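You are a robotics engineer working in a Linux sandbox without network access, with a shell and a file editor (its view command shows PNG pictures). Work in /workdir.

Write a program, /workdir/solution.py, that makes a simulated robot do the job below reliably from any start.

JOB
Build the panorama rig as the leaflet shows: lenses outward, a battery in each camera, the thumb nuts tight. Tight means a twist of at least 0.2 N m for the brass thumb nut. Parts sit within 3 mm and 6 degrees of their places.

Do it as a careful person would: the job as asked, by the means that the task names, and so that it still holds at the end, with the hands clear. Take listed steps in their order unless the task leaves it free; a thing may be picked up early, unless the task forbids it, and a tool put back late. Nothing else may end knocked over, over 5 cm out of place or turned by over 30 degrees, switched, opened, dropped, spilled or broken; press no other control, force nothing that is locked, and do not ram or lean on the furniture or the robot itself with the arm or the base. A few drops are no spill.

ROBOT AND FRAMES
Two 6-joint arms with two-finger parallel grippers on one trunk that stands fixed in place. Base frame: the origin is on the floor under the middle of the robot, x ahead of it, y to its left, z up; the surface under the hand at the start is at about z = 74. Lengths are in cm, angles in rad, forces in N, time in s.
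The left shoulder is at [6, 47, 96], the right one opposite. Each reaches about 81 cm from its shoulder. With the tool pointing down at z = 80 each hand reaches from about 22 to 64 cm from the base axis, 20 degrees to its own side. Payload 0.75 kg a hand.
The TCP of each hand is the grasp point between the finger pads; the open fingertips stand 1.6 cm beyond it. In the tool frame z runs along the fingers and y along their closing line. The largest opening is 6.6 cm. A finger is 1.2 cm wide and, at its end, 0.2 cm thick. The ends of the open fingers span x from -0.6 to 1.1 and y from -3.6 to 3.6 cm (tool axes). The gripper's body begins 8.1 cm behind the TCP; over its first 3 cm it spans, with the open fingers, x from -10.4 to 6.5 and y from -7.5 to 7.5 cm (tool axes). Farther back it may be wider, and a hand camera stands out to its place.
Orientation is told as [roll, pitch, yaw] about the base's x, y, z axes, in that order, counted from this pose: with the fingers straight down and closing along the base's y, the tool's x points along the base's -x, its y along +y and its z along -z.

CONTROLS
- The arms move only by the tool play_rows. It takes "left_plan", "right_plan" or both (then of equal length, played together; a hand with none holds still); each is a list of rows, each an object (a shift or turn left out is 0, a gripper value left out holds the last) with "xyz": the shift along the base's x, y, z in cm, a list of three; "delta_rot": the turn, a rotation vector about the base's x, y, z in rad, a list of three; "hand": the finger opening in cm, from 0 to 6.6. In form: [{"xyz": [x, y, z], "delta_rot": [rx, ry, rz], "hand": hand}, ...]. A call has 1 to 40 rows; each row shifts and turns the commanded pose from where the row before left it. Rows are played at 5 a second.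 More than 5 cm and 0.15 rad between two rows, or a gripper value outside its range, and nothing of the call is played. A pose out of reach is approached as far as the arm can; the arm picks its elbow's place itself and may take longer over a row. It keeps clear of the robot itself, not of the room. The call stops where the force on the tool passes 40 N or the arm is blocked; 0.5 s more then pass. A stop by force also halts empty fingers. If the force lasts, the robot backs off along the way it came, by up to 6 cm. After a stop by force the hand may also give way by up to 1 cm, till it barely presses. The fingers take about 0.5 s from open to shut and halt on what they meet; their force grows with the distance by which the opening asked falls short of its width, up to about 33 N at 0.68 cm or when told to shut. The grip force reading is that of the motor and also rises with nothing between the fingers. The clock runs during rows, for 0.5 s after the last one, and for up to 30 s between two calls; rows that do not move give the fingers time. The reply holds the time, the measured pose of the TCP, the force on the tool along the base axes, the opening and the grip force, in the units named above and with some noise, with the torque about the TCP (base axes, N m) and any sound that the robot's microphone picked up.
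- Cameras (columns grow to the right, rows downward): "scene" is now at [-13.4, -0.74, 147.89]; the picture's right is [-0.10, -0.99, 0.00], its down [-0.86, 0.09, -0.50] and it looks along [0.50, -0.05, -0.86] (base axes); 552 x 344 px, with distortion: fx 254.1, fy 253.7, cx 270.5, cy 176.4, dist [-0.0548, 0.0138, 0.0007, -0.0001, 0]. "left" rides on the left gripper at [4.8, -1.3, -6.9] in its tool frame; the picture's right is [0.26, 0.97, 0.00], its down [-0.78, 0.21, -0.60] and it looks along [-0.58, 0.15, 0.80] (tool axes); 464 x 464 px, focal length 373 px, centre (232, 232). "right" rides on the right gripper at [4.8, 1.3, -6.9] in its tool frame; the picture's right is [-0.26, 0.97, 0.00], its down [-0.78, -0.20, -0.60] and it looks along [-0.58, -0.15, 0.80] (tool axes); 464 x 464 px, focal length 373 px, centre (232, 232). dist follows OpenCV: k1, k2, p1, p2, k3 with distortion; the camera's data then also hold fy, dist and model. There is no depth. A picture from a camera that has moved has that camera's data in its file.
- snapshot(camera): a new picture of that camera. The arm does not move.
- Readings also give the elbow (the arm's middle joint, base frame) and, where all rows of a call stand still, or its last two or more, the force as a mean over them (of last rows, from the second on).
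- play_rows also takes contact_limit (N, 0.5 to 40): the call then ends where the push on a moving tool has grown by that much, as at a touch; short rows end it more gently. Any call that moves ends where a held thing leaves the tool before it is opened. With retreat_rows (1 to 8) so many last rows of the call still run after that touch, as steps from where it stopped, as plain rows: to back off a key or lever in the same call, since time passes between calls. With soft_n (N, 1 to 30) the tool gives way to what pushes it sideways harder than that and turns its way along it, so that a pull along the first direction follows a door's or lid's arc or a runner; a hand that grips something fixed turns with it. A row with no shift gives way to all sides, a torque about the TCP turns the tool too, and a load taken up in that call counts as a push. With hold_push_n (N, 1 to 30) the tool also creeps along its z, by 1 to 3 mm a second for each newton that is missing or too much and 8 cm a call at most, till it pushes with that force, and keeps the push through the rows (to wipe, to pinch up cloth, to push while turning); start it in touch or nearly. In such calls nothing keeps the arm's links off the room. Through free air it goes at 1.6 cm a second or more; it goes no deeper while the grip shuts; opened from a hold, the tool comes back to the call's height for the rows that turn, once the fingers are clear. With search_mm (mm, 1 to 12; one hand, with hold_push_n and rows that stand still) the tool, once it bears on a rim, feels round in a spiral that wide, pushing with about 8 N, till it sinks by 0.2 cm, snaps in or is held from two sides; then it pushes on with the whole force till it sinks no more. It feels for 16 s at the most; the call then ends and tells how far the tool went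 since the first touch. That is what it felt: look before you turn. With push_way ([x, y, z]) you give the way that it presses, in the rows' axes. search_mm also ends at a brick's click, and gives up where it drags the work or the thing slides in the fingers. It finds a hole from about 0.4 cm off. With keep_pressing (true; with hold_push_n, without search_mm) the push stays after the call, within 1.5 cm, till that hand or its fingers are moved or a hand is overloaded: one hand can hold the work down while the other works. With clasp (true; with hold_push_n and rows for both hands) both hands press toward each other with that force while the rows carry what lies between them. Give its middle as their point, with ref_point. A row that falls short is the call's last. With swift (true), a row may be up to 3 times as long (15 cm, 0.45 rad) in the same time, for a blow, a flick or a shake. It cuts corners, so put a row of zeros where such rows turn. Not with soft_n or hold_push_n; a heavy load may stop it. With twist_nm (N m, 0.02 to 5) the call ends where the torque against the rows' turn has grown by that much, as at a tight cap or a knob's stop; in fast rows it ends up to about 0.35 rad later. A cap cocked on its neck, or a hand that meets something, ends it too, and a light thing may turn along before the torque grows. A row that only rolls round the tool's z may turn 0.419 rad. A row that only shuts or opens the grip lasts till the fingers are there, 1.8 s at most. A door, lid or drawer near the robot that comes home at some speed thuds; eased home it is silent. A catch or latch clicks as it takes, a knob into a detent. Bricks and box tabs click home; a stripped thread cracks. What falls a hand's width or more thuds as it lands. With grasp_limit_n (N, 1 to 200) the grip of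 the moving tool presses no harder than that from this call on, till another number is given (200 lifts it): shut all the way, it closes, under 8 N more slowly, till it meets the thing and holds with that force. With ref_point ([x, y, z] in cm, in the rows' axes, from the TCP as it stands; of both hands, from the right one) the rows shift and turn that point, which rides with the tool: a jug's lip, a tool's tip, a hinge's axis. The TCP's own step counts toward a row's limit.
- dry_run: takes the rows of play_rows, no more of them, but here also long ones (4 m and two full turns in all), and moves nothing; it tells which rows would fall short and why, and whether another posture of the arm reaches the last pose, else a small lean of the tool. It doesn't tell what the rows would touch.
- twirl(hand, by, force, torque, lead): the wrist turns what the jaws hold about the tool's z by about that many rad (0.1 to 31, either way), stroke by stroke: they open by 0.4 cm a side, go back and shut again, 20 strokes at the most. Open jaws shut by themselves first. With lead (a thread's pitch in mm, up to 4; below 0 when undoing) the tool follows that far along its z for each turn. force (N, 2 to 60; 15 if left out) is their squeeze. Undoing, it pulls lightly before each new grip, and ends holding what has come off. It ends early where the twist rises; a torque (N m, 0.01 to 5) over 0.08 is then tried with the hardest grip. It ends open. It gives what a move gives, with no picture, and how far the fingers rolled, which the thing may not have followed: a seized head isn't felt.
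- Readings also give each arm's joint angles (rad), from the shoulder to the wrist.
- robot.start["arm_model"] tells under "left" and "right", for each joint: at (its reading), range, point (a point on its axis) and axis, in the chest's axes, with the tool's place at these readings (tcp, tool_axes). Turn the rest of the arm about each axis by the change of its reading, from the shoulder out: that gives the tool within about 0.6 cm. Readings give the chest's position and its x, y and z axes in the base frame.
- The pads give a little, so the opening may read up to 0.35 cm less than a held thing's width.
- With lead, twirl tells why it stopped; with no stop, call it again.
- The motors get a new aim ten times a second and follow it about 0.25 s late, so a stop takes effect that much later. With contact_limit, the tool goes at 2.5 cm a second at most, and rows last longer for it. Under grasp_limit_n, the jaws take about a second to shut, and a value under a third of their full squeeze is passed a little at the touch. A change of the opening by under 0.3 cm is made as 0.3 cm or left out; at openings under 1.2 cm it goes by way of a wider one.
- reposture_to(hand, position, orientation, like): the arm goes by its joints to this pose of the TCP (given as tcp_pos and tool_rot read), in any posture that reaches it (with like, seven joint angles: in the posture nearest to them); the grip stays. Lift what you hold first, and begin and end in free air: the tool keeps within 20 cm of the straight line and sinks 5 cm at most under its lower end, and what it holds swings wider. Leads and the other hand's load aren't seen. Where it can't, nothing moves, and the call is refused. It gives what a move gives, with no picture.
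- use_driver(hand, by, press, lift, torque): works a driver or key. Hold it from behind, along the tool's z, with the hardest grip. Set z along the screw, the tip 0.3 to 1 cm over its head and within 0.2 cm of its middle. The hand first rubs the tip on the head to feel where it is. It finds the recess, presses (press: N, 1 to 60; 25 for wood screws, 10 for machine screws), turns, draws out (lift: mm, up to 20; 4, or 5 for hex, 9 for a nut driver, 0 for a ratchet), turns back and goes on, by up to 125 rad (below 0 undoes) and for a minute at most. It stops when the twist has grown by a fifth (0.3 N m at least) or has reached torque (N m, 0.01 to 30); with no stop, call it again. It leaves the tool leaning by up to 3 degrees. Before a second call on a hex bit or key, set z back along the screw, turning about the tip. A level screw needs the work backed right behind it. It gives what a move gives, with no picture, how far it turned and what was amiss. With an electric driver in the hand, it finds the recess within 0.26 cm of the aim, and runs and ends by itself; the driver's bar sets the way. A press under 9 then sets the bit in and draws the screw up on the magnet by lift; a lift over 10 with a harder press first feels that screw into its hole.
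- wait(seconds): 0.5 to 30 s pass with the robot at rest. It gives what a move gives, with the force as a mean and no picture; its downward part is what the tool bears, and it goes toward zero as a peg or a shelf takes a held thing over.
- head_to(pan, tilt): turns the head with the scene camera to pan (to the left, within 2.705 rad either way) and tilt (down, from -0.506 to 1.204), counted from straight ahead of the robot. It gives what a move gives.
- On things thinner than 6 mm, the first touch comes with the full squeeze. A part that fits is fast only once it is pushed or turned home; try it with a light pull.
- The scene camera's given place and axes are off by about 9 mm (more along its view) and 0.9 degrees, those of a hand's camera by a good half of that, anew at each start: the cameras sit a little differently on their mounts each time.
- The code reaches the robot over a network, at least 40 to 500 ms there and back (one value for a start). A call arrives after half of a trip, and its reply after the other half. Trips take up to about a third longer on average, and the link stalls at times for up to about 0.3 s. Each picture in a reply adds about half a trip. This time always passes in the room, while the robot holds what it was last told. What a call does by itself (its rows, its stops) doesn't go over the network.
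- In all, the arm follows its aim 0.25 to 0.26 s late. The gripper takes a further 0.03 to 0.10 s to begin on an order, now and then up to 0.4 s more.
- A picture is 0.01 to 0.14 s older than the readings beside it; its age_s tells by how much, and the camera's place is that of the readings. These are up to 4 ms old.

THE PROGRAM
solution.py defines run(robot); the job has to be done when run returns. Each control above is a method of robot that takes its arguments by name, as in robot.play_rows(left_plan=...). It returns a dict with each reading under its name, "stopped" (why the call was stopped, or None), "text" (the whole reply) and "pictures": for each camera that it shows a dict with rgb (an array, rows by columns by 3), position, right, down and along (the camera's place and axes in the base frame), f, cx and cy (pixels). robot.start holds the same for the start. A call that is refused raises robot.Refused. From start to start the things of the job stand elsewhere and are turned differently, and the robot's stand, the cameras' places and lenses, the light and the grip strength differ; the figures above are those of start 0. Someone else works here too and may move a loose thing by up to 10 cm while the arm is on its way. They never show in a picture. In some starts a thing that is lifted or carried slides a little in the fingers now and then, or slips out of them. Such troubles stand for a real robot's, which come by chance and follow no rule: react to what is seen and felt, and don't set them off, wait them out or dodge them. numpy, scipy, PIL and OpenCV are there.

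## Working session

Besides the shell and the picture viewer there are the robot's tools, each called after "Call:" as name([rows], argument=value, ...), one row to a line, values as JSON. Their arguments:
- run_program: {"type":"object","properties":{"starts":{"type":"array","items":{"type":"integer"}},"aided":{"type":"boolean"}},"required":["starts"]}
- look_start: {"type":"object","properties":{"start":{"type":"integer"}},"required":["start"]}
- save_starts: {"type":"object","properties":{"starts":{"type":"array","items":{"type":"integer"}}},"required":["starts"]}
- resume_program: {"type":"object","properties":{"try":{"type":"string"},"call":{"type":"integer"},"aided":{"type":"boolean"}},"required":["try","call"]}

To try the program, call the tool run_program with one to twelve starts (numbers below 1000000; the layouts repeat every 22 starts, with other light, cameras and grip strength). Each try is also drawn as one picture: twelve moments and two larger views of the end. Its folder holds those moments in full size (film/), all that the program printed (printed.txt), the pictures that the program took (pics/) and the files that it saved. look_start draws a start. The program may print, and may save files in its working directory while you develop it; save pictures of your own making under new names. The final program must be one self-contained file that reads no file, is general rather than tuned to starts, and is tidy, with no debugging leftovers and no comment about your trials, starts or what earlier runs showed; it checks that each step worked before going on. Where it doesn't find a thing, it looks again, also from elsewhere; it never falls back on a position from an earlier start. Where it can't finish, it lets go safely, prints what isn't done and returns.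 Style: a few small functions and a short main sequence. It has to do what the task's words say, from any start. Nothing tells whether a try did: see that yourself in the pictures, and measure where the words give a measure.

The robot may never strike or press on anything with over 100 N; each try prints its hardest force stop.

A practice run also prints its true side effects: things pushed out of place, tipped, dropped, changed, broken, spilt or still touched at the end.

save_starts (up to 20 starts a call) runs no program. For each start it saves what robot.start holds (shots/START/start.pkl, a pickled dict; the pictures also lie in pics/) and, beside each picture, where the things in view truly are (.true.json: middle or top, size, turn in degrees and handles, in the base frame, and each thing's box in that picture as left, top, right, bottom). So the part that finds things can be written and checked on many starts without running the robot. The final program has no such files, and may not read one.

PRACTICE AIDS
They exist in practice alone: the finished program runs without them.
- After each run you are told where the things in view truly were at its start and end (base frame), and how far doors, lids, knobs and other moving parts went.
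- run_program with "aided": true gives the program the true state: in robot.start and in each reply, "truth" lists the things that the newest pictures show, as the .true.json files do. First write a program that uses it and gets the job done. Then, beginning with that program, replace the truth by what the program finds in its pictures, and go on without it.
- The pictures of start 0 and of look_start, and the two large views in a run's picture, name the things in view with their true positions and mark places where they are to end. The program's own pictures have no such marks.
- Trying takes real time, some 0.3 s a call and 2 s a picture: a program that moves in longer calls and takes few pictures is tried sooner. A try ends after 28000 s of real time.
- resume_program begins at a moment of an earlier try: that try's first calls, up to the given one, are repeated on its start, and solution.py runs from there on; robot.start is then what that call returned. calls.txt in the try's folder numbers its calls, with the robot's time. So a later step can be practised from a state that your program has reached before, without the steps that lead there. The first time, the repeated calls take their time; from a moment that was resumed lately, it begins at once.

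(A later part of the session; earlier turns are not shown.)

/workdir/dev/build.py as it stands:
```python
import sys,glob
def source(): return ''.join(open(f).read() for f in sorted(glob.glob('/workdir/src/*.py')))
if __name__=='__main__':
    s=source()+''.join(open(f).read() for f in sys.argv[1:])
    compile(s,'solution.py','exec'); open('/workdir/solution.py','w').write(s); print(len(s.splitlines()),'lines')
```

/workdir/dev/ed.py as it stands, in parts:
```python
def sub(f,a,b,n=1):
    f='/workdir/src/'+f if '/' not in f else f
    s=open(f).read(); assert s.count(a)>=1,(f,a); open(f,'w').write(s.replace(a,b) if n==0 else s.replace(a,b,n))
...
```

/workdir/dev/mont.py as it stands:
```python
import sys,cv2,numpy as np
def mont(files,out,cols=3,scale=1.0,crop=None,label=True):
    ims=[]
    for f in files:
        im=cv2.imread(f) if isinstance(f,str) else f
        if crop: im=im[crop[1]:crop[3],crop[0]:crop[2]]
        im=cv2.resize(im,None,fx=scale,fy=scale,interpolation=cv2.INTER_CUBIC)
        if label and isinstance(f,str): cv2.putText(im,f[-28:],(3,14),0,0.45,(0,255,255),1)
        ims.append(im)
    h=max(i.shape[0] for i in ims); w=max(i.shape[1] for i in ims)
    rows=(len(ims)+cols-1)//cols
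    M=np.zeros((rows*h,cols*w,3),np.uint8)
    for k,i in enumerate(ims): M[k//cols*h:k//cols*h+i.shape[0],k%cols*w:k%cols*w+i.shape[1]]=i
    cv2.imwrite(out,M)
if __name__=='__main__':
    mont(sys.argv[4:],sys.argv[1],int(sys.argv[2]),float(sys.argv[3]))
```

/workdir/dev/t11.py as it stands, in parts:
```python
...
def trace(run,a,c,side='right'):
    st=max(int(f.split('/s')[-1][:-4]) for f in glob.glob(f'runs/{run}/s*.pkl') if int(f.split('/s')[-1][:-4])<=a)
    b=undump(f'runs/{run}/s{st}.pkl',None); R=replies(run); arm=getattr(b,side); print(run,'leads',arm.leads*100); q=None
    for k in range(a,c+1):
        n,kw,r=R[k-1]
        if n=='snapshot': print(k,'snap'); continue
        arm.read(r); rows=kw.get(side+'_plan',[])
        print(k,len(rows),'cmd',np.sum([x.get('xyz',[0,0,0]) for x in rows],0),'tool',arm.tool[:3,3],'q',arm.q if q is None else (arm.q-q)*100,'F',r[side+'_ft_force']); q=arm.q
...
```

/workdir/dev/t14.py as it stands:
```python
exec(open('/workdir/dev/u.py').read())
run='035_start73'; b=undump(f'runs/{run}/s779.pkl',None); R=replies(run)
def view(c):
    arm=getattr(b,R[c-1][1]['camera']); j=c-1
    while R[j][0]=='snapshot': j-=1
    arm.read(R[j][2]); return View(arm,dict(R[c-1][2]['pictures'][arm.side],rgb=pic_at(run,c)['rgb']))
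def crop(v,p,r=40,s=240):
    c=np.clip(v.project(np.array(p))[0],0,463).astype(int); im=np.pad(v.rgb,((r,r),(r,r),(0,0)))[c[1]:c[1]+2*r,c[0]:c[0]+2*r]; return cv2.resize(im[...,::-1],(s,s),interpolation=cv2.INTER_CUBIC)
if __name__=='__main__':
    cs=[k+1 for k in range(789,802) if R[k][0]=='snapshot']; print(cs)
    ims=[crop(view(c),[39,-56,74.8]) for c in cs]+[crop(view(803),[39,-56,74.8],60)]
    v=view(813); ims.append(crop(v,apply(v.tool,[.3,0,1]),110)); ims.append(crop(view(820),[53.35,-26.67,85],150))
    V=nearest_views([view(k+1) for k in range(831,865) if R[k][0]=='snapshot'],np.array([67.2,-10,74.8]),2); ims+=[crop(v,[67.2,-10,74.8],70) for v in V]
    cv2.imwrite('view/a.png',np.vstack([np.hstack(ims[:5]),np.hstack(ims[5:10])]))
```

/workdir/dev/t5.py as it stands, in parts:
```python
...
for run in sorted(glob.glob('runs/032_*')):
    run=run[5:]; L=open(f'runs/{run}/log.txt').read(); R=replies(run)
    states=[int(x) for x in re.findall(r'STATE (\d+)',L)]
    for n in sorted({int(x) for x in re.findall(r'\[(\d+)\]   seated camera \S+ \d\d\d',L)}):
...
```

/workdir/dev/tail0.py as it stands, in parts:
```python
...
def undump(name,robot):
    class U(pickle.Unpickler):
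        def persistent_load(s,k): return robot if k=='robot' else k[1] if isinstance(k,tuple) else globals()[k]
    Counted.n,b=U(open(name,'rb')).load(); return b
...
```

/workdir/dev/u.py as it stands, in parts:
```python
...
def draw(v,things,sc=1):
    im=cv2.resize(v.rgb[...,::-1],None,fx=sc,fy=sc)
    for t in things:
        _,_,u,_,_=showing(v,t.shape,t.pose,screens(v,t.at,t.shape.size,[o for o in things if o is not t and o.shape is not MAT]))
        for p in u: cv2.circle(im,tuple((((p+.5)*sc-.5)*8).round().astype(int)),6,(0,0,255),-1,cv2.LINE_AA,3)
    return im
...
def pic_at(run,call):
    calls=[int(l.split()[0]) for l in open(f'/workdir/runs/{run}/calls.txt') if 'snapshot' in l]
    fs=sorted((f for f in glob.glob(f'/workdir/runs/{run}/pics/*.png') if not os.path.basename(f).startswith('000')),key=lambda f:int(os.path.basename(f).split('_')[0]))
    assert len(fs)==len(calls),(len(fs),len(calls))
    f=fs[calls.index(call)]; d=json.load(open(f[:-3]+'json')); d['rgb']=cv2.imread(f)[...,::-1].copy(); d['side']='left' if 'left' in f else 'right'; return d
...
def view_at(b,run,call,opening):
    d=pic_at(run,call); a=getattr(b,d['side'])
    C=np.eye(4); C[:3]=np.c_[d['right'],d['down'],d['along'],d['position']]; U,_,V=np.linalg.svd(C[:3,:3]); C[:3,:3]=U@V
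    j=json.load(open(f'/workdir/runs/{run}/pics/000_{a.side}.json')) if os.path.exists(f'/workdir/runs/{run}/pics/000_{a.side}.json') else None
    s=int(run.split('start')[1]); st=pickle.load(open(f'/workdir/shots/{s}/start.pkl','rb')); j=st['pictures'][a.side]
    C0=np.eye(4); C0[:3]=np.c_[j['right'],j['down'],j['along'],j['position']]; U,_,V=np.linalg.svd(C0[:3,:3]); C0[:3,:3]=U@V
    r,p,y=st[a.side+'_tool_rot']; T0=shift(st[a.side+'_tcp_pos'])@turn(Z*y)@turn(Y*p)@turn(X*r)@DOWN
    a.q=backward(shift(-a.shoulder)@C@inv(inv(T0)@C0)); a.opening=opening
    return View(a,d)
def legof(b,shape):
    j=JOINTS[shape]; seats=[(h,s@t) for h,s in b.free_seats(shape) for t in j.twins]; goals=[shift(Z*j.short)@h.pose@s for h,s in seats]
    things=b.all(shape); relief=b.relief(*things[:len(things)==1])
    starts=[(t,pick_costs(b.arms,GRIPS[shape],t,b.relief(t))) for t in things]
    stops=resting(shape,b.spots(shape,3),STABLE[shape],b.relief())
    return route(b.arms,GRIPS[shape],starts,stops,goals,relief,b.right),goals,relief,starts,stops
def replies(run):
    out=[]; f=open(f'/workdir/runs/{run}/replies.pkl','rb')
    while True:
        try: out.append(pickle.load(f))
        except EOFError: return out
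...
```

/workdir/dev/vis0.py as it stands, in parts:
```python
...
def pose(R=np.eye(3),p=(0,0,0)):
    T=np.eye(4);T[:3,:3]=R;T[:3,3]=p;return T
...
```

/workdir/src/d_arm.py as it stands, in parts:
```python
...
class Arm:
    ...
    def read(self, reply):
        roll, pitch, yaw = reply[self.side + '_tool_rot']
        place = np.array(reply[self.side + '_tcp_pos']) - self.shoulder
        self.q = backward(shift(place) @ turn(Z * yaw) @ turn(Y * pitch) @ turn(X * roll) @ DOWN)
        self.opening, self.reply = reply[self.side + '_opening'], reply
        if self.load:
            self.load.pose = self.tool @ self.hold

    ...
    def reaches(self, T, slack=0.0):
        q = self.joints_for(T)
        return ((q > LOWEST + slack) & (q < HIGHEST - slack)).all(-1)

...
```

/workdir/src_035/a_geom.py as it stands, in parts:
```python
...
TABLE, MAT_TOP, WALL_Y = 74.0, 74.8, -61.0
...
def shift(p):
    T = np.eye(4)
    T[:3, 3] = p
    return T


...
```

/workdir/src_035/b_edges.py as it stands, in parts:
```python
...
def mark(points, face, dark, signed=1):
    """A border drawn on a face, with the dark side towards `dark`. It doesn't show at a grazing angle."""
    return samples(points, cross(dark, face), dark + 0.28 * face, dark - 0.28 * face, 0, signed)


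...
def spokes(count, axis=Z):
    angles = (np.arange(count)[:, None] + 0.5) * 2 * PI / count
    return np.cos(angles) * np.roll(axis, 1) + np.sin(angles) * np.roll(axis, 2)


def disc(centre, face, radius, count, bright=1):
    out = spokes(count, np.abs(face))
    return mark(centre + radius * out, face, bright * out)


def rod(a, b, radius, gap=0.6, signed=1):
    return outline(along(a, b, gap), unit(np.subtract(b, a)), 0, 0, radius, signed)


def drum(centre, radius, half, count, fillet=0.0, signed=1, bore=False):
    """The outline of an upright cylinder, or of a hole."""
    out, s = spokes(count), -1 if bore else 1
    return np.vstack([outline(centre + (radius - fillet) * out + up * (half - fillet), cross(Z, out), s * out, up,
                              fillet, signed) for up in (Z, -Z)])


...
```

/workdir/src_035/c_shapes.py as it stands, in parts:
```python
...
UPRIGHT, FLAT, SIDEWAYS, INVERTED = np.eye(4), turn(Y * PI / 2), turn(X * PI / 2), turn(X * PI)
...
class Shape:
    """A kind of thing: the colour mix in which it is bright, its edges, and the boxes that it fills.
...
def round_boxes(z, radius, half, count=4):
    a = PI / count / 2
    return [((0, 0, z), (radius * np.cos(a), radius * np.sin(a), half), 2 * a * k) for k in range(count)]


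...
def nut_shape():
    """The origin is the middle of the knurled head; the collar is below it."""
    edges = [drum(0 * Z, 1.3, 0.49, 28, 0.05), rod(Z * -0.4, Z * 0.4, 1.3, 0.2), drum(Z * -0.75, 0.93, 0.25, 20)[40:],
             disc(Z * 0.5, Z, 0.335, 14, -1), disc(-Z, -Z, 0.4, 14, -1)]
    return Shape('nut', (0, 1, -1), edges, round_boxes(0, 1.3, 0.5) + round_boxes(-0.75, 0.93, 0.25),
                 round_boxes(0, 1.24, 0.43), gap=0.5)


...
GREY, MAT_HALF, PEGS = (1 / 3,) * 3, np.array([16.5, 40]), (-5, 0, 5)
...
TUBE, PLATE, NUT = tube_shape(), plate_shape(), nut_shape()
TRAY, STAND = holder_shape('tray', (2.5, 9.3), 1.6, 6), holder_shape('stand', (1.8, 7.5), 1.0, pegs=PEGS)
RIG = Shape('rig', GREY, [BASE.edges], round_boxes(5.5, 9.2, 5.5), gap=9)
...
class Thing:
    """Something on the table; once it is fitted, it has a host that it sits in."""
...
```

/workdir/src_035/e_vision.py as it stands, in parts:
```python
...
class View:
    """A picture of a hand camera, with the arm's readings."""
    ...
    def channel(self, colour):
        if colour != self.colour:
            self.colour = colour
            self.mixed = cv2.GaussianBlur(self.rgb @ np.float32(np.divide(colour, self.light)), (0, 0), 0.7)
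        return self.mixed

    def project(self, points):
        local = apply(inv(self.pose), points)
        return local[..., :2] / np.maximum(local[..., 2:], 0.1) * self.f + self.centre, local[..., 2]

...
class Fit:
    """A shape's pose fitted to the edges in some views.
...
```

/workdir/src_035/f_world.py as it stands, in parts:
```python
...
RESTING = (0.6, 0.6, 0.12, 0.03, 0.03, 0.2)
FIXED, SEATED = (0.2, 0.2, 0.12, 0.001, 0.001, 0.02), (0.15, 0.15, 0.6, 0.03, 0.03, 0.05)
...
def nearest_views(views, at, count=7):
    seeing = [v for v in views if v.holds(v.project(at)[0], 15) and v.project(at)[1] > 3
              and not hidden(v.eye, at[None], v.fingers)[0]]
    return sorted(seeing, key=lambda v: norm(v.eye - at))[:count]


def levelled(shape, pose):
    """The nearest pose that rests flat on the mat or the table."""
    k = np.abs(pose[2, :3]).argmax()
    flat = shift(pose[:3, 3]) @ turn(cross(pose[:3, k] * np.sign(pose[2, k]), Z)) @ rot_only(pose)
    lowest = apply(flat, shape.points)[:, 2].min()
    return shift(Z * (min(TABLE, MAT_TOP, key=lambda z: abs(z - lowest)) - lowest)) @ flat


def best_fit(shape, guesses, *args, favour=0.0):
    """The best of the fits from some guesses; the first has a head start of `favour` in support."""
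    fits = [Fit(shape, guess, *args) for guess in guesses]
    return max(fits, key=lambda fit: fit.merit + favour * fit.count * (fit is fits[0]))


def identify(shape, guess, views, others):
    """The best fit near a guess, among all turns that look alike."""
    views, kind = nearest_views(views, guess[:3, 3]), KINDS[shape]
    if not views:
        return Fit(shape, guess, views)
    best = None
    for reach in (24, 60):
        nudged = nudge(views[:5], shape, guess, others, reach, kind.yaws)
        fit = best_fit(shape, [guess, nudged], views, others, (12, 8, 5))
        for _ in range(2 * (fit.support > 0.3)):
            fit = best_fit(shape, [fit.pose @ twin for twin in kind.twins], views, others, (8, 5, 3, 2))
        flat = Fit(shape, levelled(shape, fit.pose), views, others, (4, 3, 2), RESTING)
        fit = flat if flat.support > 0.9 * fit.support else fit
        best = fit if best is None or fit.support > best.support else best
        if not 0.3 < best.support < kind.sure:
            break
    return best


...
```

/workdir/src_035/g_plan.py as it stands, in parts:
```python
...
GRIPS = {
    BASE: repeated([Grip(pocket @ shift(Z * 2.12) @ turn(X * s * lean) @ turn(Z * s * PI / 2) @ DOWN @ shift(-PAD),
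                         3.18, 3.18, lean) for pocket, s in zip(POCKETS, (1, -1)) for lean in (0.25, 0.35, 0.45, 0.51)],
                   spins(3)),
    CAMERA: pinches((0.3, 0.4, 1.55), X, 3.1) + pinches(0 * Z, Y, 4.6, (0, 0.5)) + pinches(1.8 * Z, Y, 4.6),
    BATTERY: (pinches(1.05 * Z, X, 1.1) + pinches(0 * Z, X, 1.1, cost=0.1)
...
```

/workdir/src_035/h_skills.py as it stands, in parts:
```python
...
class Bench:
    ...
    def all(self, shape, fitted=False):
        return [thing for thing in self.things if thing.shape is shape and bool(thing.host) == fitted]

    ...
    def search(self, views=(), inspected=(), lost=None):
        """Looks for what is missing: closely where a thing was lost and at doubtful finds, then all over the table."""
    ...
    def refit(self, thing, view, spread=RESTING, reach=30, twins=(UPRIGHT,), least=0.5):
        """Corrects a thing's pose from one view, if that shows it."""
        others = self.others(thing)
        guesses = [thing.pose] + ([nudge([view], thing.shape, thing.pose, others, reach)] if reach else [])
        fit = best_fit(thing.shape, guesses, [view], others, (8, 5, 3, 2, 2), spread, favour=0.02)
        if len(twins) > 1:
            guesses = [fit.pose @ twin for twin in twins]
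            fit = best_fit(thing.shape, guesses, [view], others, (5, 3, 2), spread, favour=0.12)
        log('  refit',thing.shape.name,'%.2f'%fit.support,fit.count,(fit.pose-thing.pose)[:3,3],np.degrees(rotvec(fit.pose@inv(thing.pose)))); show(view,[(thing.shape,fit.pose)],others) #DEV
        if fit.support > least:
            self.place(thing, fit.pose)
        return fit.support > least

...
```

View /workdir/view/a.png

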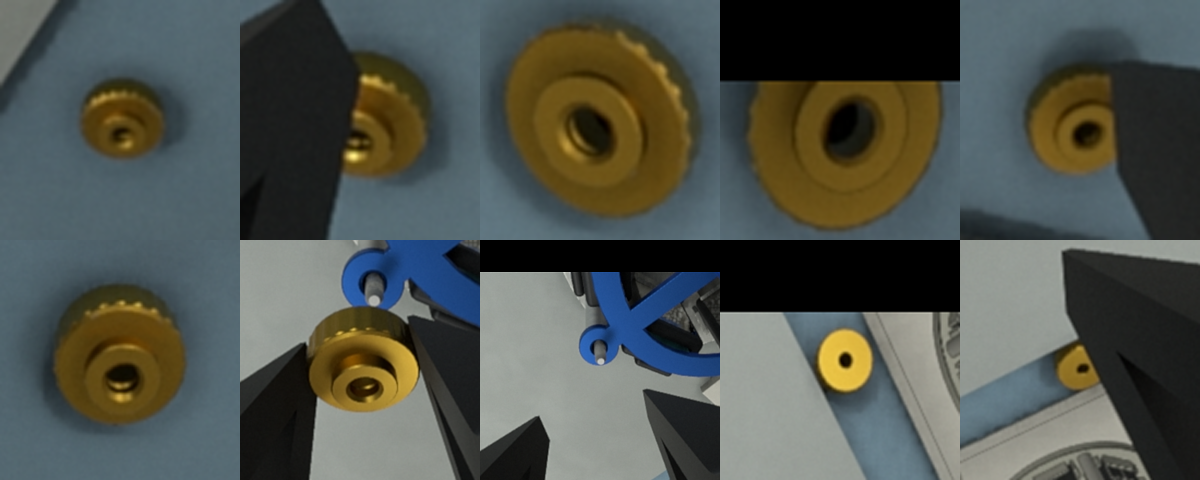

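```bash
cd /workdir; cat > dev/t15.py <<'EOF'
exec(open('/workdir/dev/t14.py').read().split("if __name__")[0])
V=[view(c) for c in (793,795,797,799,801)]; v3=view(803); vh=view(813)
def mk(r,h,hole=0.4,signed=0,col=(0,1,-1)):
    e=[drum(0*Z,1.3,0.49,28,0.05),rod(Z*-0.4,Z*0.4,1.3,0.2),drum(Z*-(0.5+h/2),r,h/2,20,signed=signed)[40:],disc(Z*0.5,Z,0.335,14,-1),disc(-Z*(0.5+h),-Z,hole,14,-1)]
    return Shape('nut',col,e,round_boxes(0,1.3,.5)+round_boxes(-.75,r,.25),round_boxes(0,1.24,0.43),gap=.5)
g=shift([39,-56,74.5])@INVERTED
for r in (.65,.7,.75,.8,.93):
  for h in (.4,.5,.6):
    f=Fit(mk(r,h),g,V,(),(8,5,3,2)); f2=Fit(mk(r,h),f.pose,[v3],(),(8,5,3,2)); print(r,h,f.pose[:3,3],f.pose[:3,2],'%.2f %.2f'%(f.support,f2.support))
ims=[]
for s in (mk(.93,.5),mk(.72,.5)):
  for v in (V[2],v3):
    f=Fit(s,g,[v],(),(8,5,3,2),RESTING); c=v.project(f.pose[:3,3])[0].astype(int); im=draw(v,[Thing(s,f.pose)],3); ims.append(np.pad(im,((160,160),(160,160),(0,0)))[c[1]*3:c[1]*3+320,c[0]*3:c[0]*3+320])
cv2.imwrite('view/a.png',np.hstack(ims))
EOF
python3 dev/t15.py
```

```text
0.65 0.4 [ 38.98 -56.    74.58] [-0.02  0.07 -1.  ] 0.61 0.66
0.65 0.5 [ 38.98 -56.01  74.56] [-0.01  0.01 -1.  ] 0.60 0.66
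0.65 0.6 [ 38.97 -56.01  74.53] [-0.04 -0.03 -1.  ] 0.60 0.64
0.7 0.4 [ 38.98 -56.    74.57] [-0.01  0.06 -1.  ] 0.63 0.67
0.7 0.5 [ 38.98 -56.01  74.54] [-0.01  0.   -1.  ] 0.60 0.65
0.7 0.6 [ 38.97 -56.01  74.52] [-0.04 -0.04 -1.  ] 0.59 0.63
0.75 0.4 [ 38.98 -56.    74.56] [ 0.01  0.04 -1.  ] 0.62 0.64
0.75 0.5 [ 38.98 -56.01  74.54] [-0.01 -0.02 -1.  ] 0.59 0.61
0.75 0.6 [ 38.97 -56.01  74.52] [-0.05 -0.04 -1.  ] 0.58 0.58
0.8 0.4 [ 38.98 -56.    74.56] [ 0.01  0.05 -1.  ] 0.61 0.61
0.8 0.5 [ 38.98 -56.01  74.54] [-0.02 -0.01 -1.  ] 0.59 0.59
0.8 0.6 [ 38.97 -56.01  74.52] [-0.05 -0.04 -1.  ] 0.58 0.59
0.93 0.4 [ 38.98 -56.01  74.55] [-0.01  0.07 -1.  ] 0.62 0.65
0.93 0.5 [ 38.98 -56.01  74.53] [-0.02  0.01 -1.  ] 0.60 0.66
0.93 0.6 [ 38.97 -56.01  74.52] [-0.06 -0.03 -1.  ] 0.58 0.66
```

View /workdir/view/a.png

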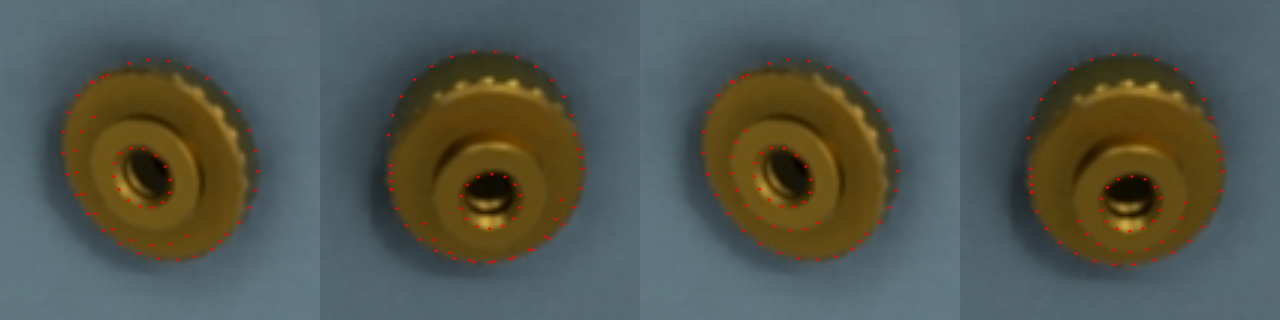

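```bash
cd /workdir; cat > dev/t16.py <<'EOF'
exec(open('/workdir/dev/u.py').read())
import re
log=lambda *a:0
def viewer(run,st):
    b=undump(f'runs/{run}/s{st}.pkl',None); R=replies(run)
    def view(c):
        arm=getattr(b,R[c-1][1]['camera']); j=c-1
        while R[j][0]=='snapshot': j-=1
        arm.read(R[j][2]); return View(arm,dict(R[c-1][2]['pictures'][arm.side],rgb=pic_at(run,c)['rgb']))
    return b,R,view
cases=[]
b,R,view=viewer('035_start73',779)
cases.append(('INV5',[view(c) for c in (793,795,797,799,801)],[39,-56,74.7])); cases.append(('INV1',[view(803)],[39,-56,74.7]))
for run in ('035_start73','035_start55','035_start58','035_start62','034_start45','034_start50'):
    L=open(f'runs/{run}/log.txt').read(); st=int(re.search(r'STATE (\d+)',L)[1]); b,R,view=viewer(run,st)
    V=[view(k+1) for k in range(st) if R[k][0]=='snapshot' and R[k][1]['camera']=='right']
    for t in b.all(NUT)[:2]: cases.append(('up7',nearest_views(V,t.at),t.at))
    m=re.search(r'leg nut \[([^\]]*)\][^\n]*\n\[(\d+)\]   refit nut',L); cases.append(('up1',[view(int(m[2]))],np.array(m[1].split(),float)))
def mk(r,ring,hole=0.4,old=0):
    e=[drum(0*Z,1.3,0.49,28,0.05),rod(Z*-0.4,Z*0.4,1.3,0.2),disc(Z*0.5,Z,0.335,14,-1),disc(-Z,-Z,hole,14,-1)]
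    if old: e.append(drum(Z*-.75,r,.25,20)[40:])
    if ring: e.append(disc(-Z,-Z,r,ring))
    return Shape('nut',(0,1,-1),e,round_boxes(0,1.3,.5)+round_boxes(-.75,r,.25),round_boxes(0,1.24,0.43),gap=.5)
if __name__=='__main__':
  for name,s in (('old',mk(.93,0,old=1)),('r.7',mk(.7,20)),('r.7h.3',mk(.7,20,.3)),('r.68h.33 28',mk(.68,28,.335)),('r.72 28',mk(.72,28,.3))):
    out=[]
    for tag,V,p in cases:
        fl=TABLE if p[2]<75.3 else MAT_TOP
        fs=[Fit(s,shift([p[0],p[1],fl+z])@T,V,(),(8,5,3,2),RESTING) for T,z in ((UPRIGHT,1),(INVERTED,.5))]
        out.append('%s %.2f/%.2f'%(tag,fs[0].support,fs[1].support))
    print(name,'|',' '.join(out))
EOF
python3 dev/t16.py
```

```text
old | INV5 0.65/0.59 INV1 0.47/0.66 up7 0.73/0.54 up7 0.64/0.55 up1 0.75/0.43 up7 0.73/0.59 up7 0.76/0.57 up1 0.75/0.43 up7 0.69/0.56 up7 0.75/0.56 up1 0.80/0.43 up7 0.79/0.62 up7 0.79/0.57 up1 0.76/0.44 up7 0.85/0.65 up7 0.84/0.63 up1 0.79/0.37 up7 0.82/0.60 up7 0.81/0.60 up1 0.81/0.45
r.7 | INV5 0.63/0.59 INV1 0.48/0.59 up7 0.74/0.46 up7 0.69/0.48 up1 0.75/0.38 up7 0.74/0.48 up7 0.77/0.48 up1 0.75/0.38 up7 0.73/0.49 up7 0.78/0.49 up1 0.80/0.39 up7 0.80/0.52 up7 0.81/0.48 up1 0.76/0.39 up7 0.88/0.54 up7 0.85/0.51 up1 0.79/0.33 up7 0.84/0.51 up7 0.83/0.51 up1 0.81/0.40
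r.7h.3 | INV5 0.63/0.63 INV1 0.48/0.66 up7 0.74/0.46 up7 0.69/0.49 up1 0.75/0.37 up7 0.74/0.49 up7 0.77/0.48 up1 0.75/0.37 up7 0.73/0.49 up7 0.78/0.48 up1 0.80/0.39 up7 0.80/0.51 up7 0.81/0.48 up1 0.76/0.37 up7 0.88/0.54 up7 0.85/0.52 up1 0.79/0.34 up7 0.84/0.51 up7 0.83/0.50 up1 0.81/0.37
r.68h.33 28 | INV5 0.63/0.61 INV1 0.48/0.61 up7 0.74/0.42 up7 0.69/0.45 up1 0.75/0.33 up7 0.74/0.45 up7 0.77/0.46 up1 0.75/0.33 up7 0.73/0.46 up7 0.78/0.46 up1 0.80/0.34 up7 0.80/0.50 up7 0.81/0.45 up1 0.76/0.34 up7 0.88/0.51 up7 0.85/0.48 up1 0.79/0.31 up7 0.84/0.48 up7 0.83/0.47 up1 0.81/0.32
r.72 28 | INV5 0.63/0.62 INV1 0.48/0.66 up7 0.74/0.43 up7 0.69/0.46 up1 0.75/0.33 up7 0.74/0.46 up7 0.77/0.46 up1 0.75/0.34 up7 0.73/0.47 up7 0.78/0.45 up1 0.80/0.34 up7 0.80/0.50 up7 0.81/0.44 up1 0.76/0.33 up7 0.88/0.52 up7 0.85/0.49 up1 0.79/0.30 up7 0.84/0.48 up7 0.83/0.48 up1 0.81/0.33
```

```bash
cd /workdir; cat > dev/t17.py <<'EOF'
exec(open('/workdir/dev/t16.py').read().split("if __name__")[0])
N=mk(.72,28,.3)
for col in ((0,1,-1),GREY,(1,0,0),(1,1,-1),(2,0,0)):
  for signed in (1,0):
    out=spokes(28); s=Shape('collar',col,[mark(-Z+.71*out,-Z,out,signed)],round_boxes(0,1.3,.5))
    o=[]
    for tag,V,p in cases[:14]:
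        fl=TABLE if p[2]<75.3 else MAT_TOP
        f=Fit(N,shift([p[0],p[1],fl+.5])@INVERTED,V,(),(8,5,3,2),RESTING)
        o.append('%s %.2f'%(tag,Fit(s,f.pose,V,(),(3,2),FIXED).support))
    print(np.round(col,1),signed,' '.join(o))
ims=[]
for v in cases[0][1]+cases[1][1]:
    c=np.clip(v.project(np.array([39,-56,74.7]))[0],0,463).astype(int); im=np.pad(v.channel((0,1,-1)),40)[c[1]:c[1]+80,c[0]:c[0]+80]; ims.append(cv2.resize(np.uint8(np.clip(im*300+40,0,255)),(200,200),interpolation=cv2.INTER_CUBIC))
cv2.imwrite('view/a.png',np.hstack(ims))
EOF
python3 dev/t17.py
```

```text
[ 0  1 -1] 1 INV5 0.46 INV1 0.51 up7 0.17 up7 0.20 up1 0.00 up7 0.28 up7 0.29 up1 0.00 up7 0.18 up7 0.22 up1 0.01 up7 0.37 up7 0.23 up1 0.00
[ 0  1 -1] 0 INV5 0.45 INV1 0.50 up7 0.27 up7 0.36 up1 0.00 up7 0.42 up7 0.47 up1 0.00 up7 0.31 up7 0.37 up1 0.01 up7 0.57 up7 0.36 up1 0.00
[0.3 0.3 0.3] 1 INV5 0.71 INV1 0.67 up7 0.04 up7 0.17 up1 0.01 up7 0.26 up7 0.14 up1 0.00 up7 0.17 up7 0.16 up1 0.03 up7 0.22 up7 0.10 up1 0.00
[0.3 0.3 0.3] 0 INV5 0.70 INV1 0.67 up7 0.27 up7 0.39 up1 0.02 up7 0.46 up7 0.49 up1 0.01 up7 0.37 up7 0.40 up1 0.05 up7 0.53 up7 0.32 up1 0.00
[1 0 0] 1 INV5 0.78 INV1 0.74 up7 0.10 up7 0.22 up1 0.02 up7 0.26 up7 0.22 up1 0.01 up7 0.30 up7 0.24 up1 0.04 up7 0.32 up7 0.11 up1 0.00
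[1 0 0] 0 INV5 0.78 INV1 0.74 up7 0.29 up7 0.34 up1 0.05 up7 0.46 up7 0.49 up1 0.03 up7 0.34 up7 0.36 up1 0.07 up7 0.54 up7 0.36 up1 0.00
[ 1  1 -1] 1 INV5 0.76 INV1 0.78 up7 0.20 up7 0.23 up1 0.06 up7 0.33 up7 0.34 up1 0.04 up7 0.25 up7 0.30 up1 0.03 up7 0.37 up7 0.24 up1 0.00
[ 1  1 -1] 0 INV5 0.76 INV1 0.78 up7 0.31 up7 0.39 up1 0.14 up7 0.48 up7 0.53 up1 0.07 up7 0.38 up7 0.38 up1 0.09 up7 0.59 up7 0.39 up1 0.01
[2 0 0] 1 INV5 0.79 INV1 0.75 up7 0.17 up7 0.29 up1 0.12 up7 0.29 up7 0.30 up1 0.08 up7 0.41 up7 0.30 up1 0.15 up7 0.35 up7 0.19 up1 0.03
[2 0 0] 0 INV5 0.79 INV1 0.75 up7 0.37 up7 0.42 up1 0.23 up7 0.52 up7 0.57 up1 0.16 up7 0.48 up7 0.48 up1 0.26 up7 0.60 up7 0.46 up1 0.06
```

View /workdir/view/a.png

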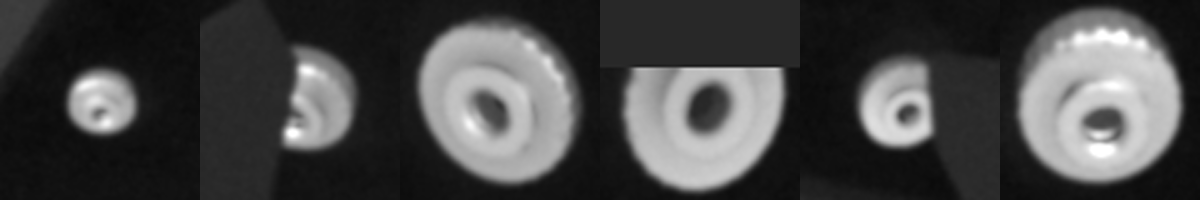

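```bash
cd /workdir; cat > /tmp/e9.py <<'EOF'
exec(open('/workdir/dev/ed.py').read())
sub('c_shapes.py','''    edges = [drum(0 * Z, 1.3, 0.49, 28, 0.05), rod(Z * -0.4, Z * 0.4, 1.3, 0.2), drum(Z * -0.75, 0.93, 0.25, 20)[40:],
             disc(Z * 0.5, Z, 0.335, 14, -1), disc(-Z, -Z, 0.4, 14, -1)]
    return Shape('nut', (0, 1, -1), edges, round_boxes(0, 1.3, 0.5) + round_boxes(-0.75, 0.93, 0.25),
''','''    edges = [drum(0 * Z, 1.3, 0.49, 28, 0.05), rod(Z * -0.4, Z * 0.4, 1.3, 0.2), drum(Z * -0.75, 0.71, 0.25, 12)[24:],
             disc(Z * 0.5, Z, 0.335, 14, -1), disc(-Z, -Z, 0.3, 14, -1), disc(-Z, -Z, 0.71, 14)]
    return Shape('nut', (0, 1, -1), edges, round_boxes(0, 1.3, 0.5) + round_boxes(-0.75, 0.71, 0.25),
''')
sub('c_shapes.py','''TRAY, STAND =''','''COLLAR = Shape('collar', GREY, [disc(-Z, -Z, 0.71, 28)], round_boxes(-0.75, 0.71, 0.25))
TRAY, STAND =''')
sub('f_world.py','''def identify(shape''','''def check_collar(fit, views, others):
    """A nut's outline is much the same either way up, so its fit is turned over if the views show the collar on top."""
    if fit.shape is not NUT or fit.pose[2, 2] < 0:
        return fit
    upended = Fit(NUT, shift(fit.pose[:3, 3] - Z * 0.2) @ INVERTED, views, others, spread=(0.6, 0.03))
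    collar = Fit(COLLAR, upended.pose, views, others, (3, 2), FIXED)
    log('    collar %.2f upended %.2f fit %.2f'%(collar.support,upended.support,fit.support),upended.pose[:3,3]) #DEV
    return upended if collar.support > 0.45 and upended.support > 0.8 * fit.support else fit


def identify(shape''')
sub('f_world.py','''        flat = Fit(shape, levelled(''','''        fit = check_collar(fit, views, others)
        flat = Fit(shape, levelled(''')
sub('h_skills.py','''            fit = best_fit(thing.shape, guesses, [view], others, (5, 3, 2), spread, favour=0.12)
''','''            fit = best_fit(thing.shape, guesses, [view], others, (5, 3, 2), spread, favour=0.12)
            fit = check_collar(fit, [view], others)
''')
EOF
python3 /tmp/e9.py; cat > dev/t18.py <<'EOF'
exec(open('/workdir/dev/t16.py').read().split("if __name__")[0])
log=lambda *a:print('   ',*a,end='')
for tag,V,p in cases[:14]:
    f=identify(NUT,shift(p),V,[]); print(' =>',tag,f.pose[:3,3],'%.2f %.2f'%(f.pose[2,2],f.support))
log=lambda *a:0
b=undump('runs/035_start73/s779.pkl',None); t=b.all(NUT)[0]
for P in (shift([39,-56,74.5])@INVERTED,shift([50,-50,75.3])@INVERTED,shift([40,-10,75.3])@INVERTED,shift([67.25,-10.03,75.0]),shift([67.25,-20,75.0]),shift([64,-10,75.8])):
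    t.pose=P; leg,goals,relief,starts,stops=legof(b,NUT)
    T=P@np.array([g.pose for g in GRIPS[NUT]]); ok=b.right.reaches(T,0.02)&(T[:,2,2]<-.32)
    print(P[:3,3],leg and (leg.arm.side,leg.pose[:3,3],leg.pose[:3,2],leg.goal,np.degrees(np.arccos(-(P@leg.grip.pose)[2,2]))),np.isfinite(starts[0][1]).sum(1),'reachable leans',np.unique(np.degrees(np.arccos(-T[ok,2,2])).round()))
EOF
python3 dev/t18.py
```

```text
 => INV5 [ 38.98 -56.01  74.48] -1.00 0.63
        collar 0.60 upended 0.66 fit 0.69 [ 39.04 -56.12  74.32] => INV1 [ 38.97 -56.03  74.47] -1.00 0.65
        collar 0.04 upended 0.47 fit 0.75 [ 49.56 -49.12  75.67] => up7 [ 49.55 -49.12  75.74] 1.00 0.74
        collar 0.16 upended 0.49 fit 0.72 [ 56.56 -50.79  75.65] => up7 [ 56.57 -50.77  75.7 ] 1.00 0.69
        collar 0.01 upended 0.39 fit 0.74 [ 56.62 -50.79  75.57] => up1 [ 56.77 -50.84  75.34] 0.98 0.74
        collar 0.25 upended 0.51 fit 0.73 [ 40.7  -35.59  75.71] => up7 [ 40.68 -35.61  75.72] 1.00 0.73
        collar 0.14 upended 0.51 fit 0.78 [ 48.47 -35.54  75.73] => up7 [ 48.47 -35.54  75.73] 1.00 0.77
        collar 0.04 upended 0.31 fit 0.72 [ 46.39 -14.02  75.08] => up1 [ 46.38 -14.02  75.2 ] 0.98 0.72
        collar 0.17 upended 0.51 fit 0.75 [ 57.17 -45.33  75.64] => up7 [ 57.17 -45.32  75.7 ] 1.00 0.73
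        collar 0.17 upended 0.50 fit 0.79 [ 46.45 -43.34  75.69] => up7 [ 46.45 -43.35  75.71] 1.00 0.78
        collar 0.03 upended 0.42 fit 0.76 [ 28.2  -21.45  75.6 ] => up1 [ 28.4  -21.56  75.26] 0.98 0.76
        collar 0.24 upended 0.57 fit 0.79 [ 28.29 -29.23  75.69] => up7 [ 28.3  -29.23  75.69] 1.00 0.81
        collar 0.11 upended 0.50 fit 0.80 [ 31.54 -41.68  75.63] => up7 [ 31.56 -41.68  75.7 ] 1.00 0.80
        collar 0.00 upended 0.38 fit 0.83 [ 28.28 -29.45  75.2 ] => up1 [ 28.34 -29.24  75.73] 1.00 0.76
[ 39.  -56.   74.5] None [ 0 15] reachable leans [ 0. 15. 30. 45. 60.]
[ 50.  -50.   75.3] None [ 0 13] reachable leans [ 0. 15. 30. 45. 60.]
[ 40.  -10.   75.3] None [ 0 15] reachable leans [ 0. 15. 30. 45. 60.]
[ 67.25 -10.03  75.  ] None [0 0] reachable leans [45. 60.]
[ 67.25 -20.    75.  ] ('right', array([ 39.75, -18.75,  75.8 ]), array([0., 0., 1.]), None, np.float64(30.00000000000003)) [0 3] reachable leans [30. 45. 60.]
[ 64.  -10.   75.8] ('right', array([ 39.75, -18.75,  75.8 ]), array([0., 0., 1.]), None, np.float64(30.00000000000003)) [0 8] reachable leans [30. 45. 60.]
```

```bash
cd /workdir; wc -l src/*.py; cat dev/t18.py; cat src/g_plan.py
```

```text
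  155 src/a_geom.py
   76 src/b_edges.py
  145 src/c_shapes.py
  222 src/d_arm.py
  197 src/e_vision.py
  204 src/f_world.py
  147 src/g_plan.py
  408 src/h_skills.py
  274 src/i_job.py
 1828 total
exec(open('/workdir/dev/t16.py').read().split("if __name__")[0])
log=lambda *a:print('   ',*a,end='')
for tag,V,p in cases[:14]:
    f=identify(NUT,shift(p),V,[]); print(' =>',tag,f.pose[:3,3],'%.2f %.2f'%(f.pose[2,2],f.support))
log=lambda *a:0
b=undump('runs/035_start73/s779.pkl',None); t=b.all(NUT)[0]
for P in (shift([39,-56,74.5])@INVERTED,shift([50,-50,75.3])@INVERTED,shift([40,-10,75.3])@INVERTED,shift([67.25,-10.03,75.0]),shift([67.25,-20,75.0]),shift([64,-10,75.8])):
    t.pose=P; leg,goals,relief,starts,stops=legof(b,NUT)
    T=P@np.array([g.pose for g in GRIPS[NUT]]); ok=b.right.reaches(T,0.02)&(T[:,2,2]<-.32)
    print(P[:3,3],leg and (leg.arm.side,leg.pose[:3,3],leg.pose[:3,2],leg.goal,np.degrees(np.arccos(-(P@leg.grip.pose)[2,2]))),np.isfinite(starts[0][1]).sum(1),'reachable leans',np.unique(np.degrees(np.arccos(-T[ok,2,2])).round()))


# ---------------------------------------------------------------- planning

PAD = np.array([0.35, 0, 0.6])
GAP, RELEASE = 1.4, 0.9  # how much wider than a thing the fingers open to take it and to let it go
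LOOK = 7.0  # from how far back the hand looks at it
MARGINS, MARGIN_COSTS = (0.3, 0.6, 1.0, 2.0), (np.inf, 2.0, 0.7, 0.2, 0.0)


class Relief:
    """The heights of the mat and the things on the table, grown by each of the margins."""

    def __init__(self, mat, things):
        self.floor = np.where(inside(mat.pose, -MAT_HALF - 0.3, MAT_HALF + 0.3), MAT_TOP, TABLE)
        wall, platform = inside(mat.pose, (-99, -99), (99, WALL_Y)), PLACES[..., 0] < PLATFORM_X
        self.tops = np.float32(np.where(wall, 99, PLATFORM_TOP * platform))
        boxes = np.vstack([apply(thing.pose, thing.shape.corners) for thing in things])
        for box in boxes[np.argsort(boxes[..., 2].max(1))]:
            hull = cv2.convexHull(np.int32((box[:, 1::-1] - CORNER[::-1]) / CELL * 8))
            cv2.fillConvexPoly(self.tops, hull, float(box[:, 2].max()), shift=3)
        discs = [np.uint8(np.hypot(*np.mgrid[-8:9, -8:9]) * CELL <= margin) for margin in MARGINS]
        self.maps = np.stack([np.maximum(self.floor + 0.12, cv2.dilate(self.tops, disc) + margin / 2)
                              for disc, margin in zip(discs, MARGINS)], -1).astype(np.float32)

    def depths(self, poses, points):
        """For each pose and margin, how deep the points that it carries dip into the relief."""
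        world = np.float32(poses[:, :3, :3]) @ np.float32(points.T) + np.float32(poses[:, :3, 3:])
        i, j = (np.clip((world[:, k] - CORNER[k]) / CELL + 0.5, 0, CELLS[k] - 1).astype(int) for k in range(2))
        return (self.maps[i, j] - world[:, 2, :, None]).max(1)

    def room(self):
        """The map of the distances to the nearest thing."""
        return cv2.distanceTransform(np.uint8(self.tops == 0), cv2.DIST_L2, 5) * CELL


# The tool's pose on a thing, the width that the shut fingers hold, the span that the open ones must clear, and a cost.
Grip = namedtuple('Grip', 'pose width span cost')


def pinches(point, axis, width, backs=(0,), cost=0.0):
    """Grips from all round a closing axis, with the pads at a point or so far back from it."""
    grips = []
    for angle, y, back in itertools.product(np.arange(24) * PI / 12, (axis, -axis), backs):
        z, T = np.cos(angle) * np.roll(axis, 1) + np.sin(angle) * np.roll(axis, 2), shift(point)
        T[:3, :3] = np.transpose([cross(y, z), y, z])
        grips.append(Grip(T @ shift(-PAD - Z * back), width, width, cost + 0.4 * back))
    return grips


def repeated(grips, twins):
    return [grip._replace(pose=twin @ grip.pose) for twin in twins for grip in grips]


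GRIPS = {
    BASE: repeated([Grip(pocket @ shift(Z * 2.12) @ turn(X * s * lean) @ turn(Z * s * PI / 2) @ DOWN @ shift(-PAD),
                         3.18, 3.18, lean) for pocket, s in zip(POCKETS, (1, -1)) for lean in (0.25, 0.35, 0.45, 0.51)],
                   spins(3)),
    CAMERA: pinches((0.3, 0.4, 1.55), X, 3.1) + pinches(0 * Z, Y, 4.6, (0, 0.5)) + pinches(1.8 * Z, Y, 4.6),
    BATTERY: (pinches(1.05 * Z, X, 1.1) + pinches(0 * Z, X, 1.1, cost=0.1)
              + pinches(0 * Z, Y, 3.2, (0, 0.65, 0.9)) + pinches(0 * Z, Z, 3.4, (0, 0.65, 0.9))),
    TUBE: repeated(pinches(2.8 * Z, X, 1.4) + pinches(1.6 * Z, X, 1.4, (0.5, 0.8)), spins(8, PI)),
    PLATE: repeated(pinches(2.0 * Z, X, 2.8), spins(12, PI)),
    NUT: repeated(pinches(0 * Z, X, 2.6, (0.15, 0.65)), spins(8, PI)),
}
# Closing axis, width, and the values of x, y and z to which the fingertips may come.
FACES = {
    CAMERA: [(X, 3.1, ([0.3], [-0.2, 0.4, 1], [0.95, 1.55, 2.15])),
             (Y, 4.6, ([-0.4, 0, 0.4], [0], [-2.3, -1.2, 0, 1.2, 2.3]))],
    BATTERY: [(X, 1.1, ([0], [-1, 0, 1], [-1.1, 0, 1.1])), (Y, 3.2, ([-0.15, 0, 0.15], [0], [-1, 0, 1])),
              (Z, 3.4, ([-0.15, 0, 0.15], [-0.9, 0, 0.9], [0]))],
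}


def rough_grips(thing):
    """More grips for a thing that is hard to reach: near its edges, and askew about the vertical."""
    grips, up = [], thing.pose[2, :3]
    for axis, width, lattice in FACES.get(thing.shape, []):
        if abs(up @ axis) > 0.5:
            continue
        for point in np.array([*itertools.product(*lattice)]):
            pinched = [grip for grip in pinches(point, axis, width, (0.8,)) if up @ grip.pose[:3, 2] < -0.3]
            for grip, skew in itertools.product(pinched, (0, -0.2, 0.2, -0.4, 0.4)):
                pose = shift(point) @ turn(up * skew) @ shift(-point) @ grip.pose
                x, y, z = apply(inv(pose), thing.shape.points).T
                y = y[(z < 1.8) & (np.abs(x - 0.37) < 1.3 - 0.33 * z)]
                grips.append(Grip(pose @ shift(Y * (y.max() + y.min()) / 2), width, np.ceil(np.ptp(y) * 4) / 4,
                                  1 + 0.4 * norm(point) + 5 * abs(skew)))
    return [grip for grip in grips if grip.span < WIDE - 0.8]


def grip_costs(arm, grips, poses, relief, upright=1.0, gap=GAP):
    """For each pose of a thing and each grip, the cost of having the open hand there; infinite where it cannot be."""
    holds, _, spans, extras = (np.array(column) for column in zip(*grips))
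    tools = np.reshape(poses, (len(poses), 1, 4, 4)) @ holds
    leans = np.arccos(np.clip(-tools[..., 2, 2], -1, 1))
    costs, able = np.full(leans.shape, np.inf), leans < 1.25
    able[able] = arm.reaches(tools[able], 0.02) & arm.reaches(tools[able] @ shift(-Z * LOOK), -0.05)
    for span in np.unique(spans):
        pairs = np.argwhere(able & (spans == span))
        points = np.vstack([hand_points(min(span + gap, WIDE)), HAND_BODY[::5] - Z * LOOK])
        for k in range(0, len(pairs), 400):
            some = tuple(pairs[k:k + 400].T)
            clear = (relief.depths(tools[some], points) < 0).sum(1)
            costs[some] = 1 + np.take(MARGIN_COSTS, clear) + ~arm.reaches(tools[some], 0.1)
    return costs + upright * leans * (0.5 + leans) + extras


def pick_costs(arms, grips, thing, relief):
    """The costs, for each arm and grip, of taking a thing where it lies; grips like those that failed cost more."""
    holds = np.array([grip.pose for grip in grips])
    failures = sum(np.abs(holds - failed.pose).sum((1, 2)) < 1.5 for failed in thing.failed_grips)
    return np.vstack([grip_costs(arm, grips, [thing.pose], relief) for arm in arms]) + 2.5 * failures


Leg = namedtuple('Leg', 'thing arm grip pose goal')


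def route(arms, grips, starts, stops, goals, relief, fitter=None):
    """The first leg of the cheapest way for one of some things to one of the goals, with regrasps at the stops.

    `starts` pairs each thing with its pick costs. Only the `fitter`, if given, may end the way, and it should not
    lean there. The leg's goal is that goal's number, or None if it ends at a stop.
    """
    def at_goals(arm):
        costs = grip_costs(arm, grips, goals, relief, 12.0 if fitter else 1.0, RELEASE)
        return costs + (0 if fitter in (None, arm) else np.inf)

    poses, first = [*goals, *stops], len(goals)
    costs = np.array([np.vstack([at_goals(arm), grip_costs(arm, grips, stops, relief)]) for arm in arms])
    to_go = np.r_[np.zeros(first), np.full(len(stops), np.inf)]
    for _ in range(4):
        onward = (costs + to_go[:, None]).min(1, keepdims=True)
        to_go[first:] = 2 + (costs + onward).min((0, 2))[first:]
    totals = np.array([picks[:, None] for _, picks in starts]) + costs + to_go[:, None]
    start, arm, place, grip = cheapest(totals)
    log('route',starts[0][0].shape.name,totals.min((1,2,3))) #DEV
    if np.isinf(totals.min()):
        return None
    return Leg(starts[start][0], arms[arm], grips[grip], poses[place], place if place < first else None)


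def resting(shape, spots, attitudes, relief):
    """Poses in which a thing stands free at the spots."""
    poses = np.array([shift(spot - Z * apply(attitude, shape.points)[:, 2].min()) @ spin @ attitude
                      for spot in spots for attitude in attitudes for spin in spins(12)]).reshape(-1, 4, 4)
    return list(poses[relief.depths(shift(Z * 0.2) @ poses, shape.points)[:, 2] < 0])
```

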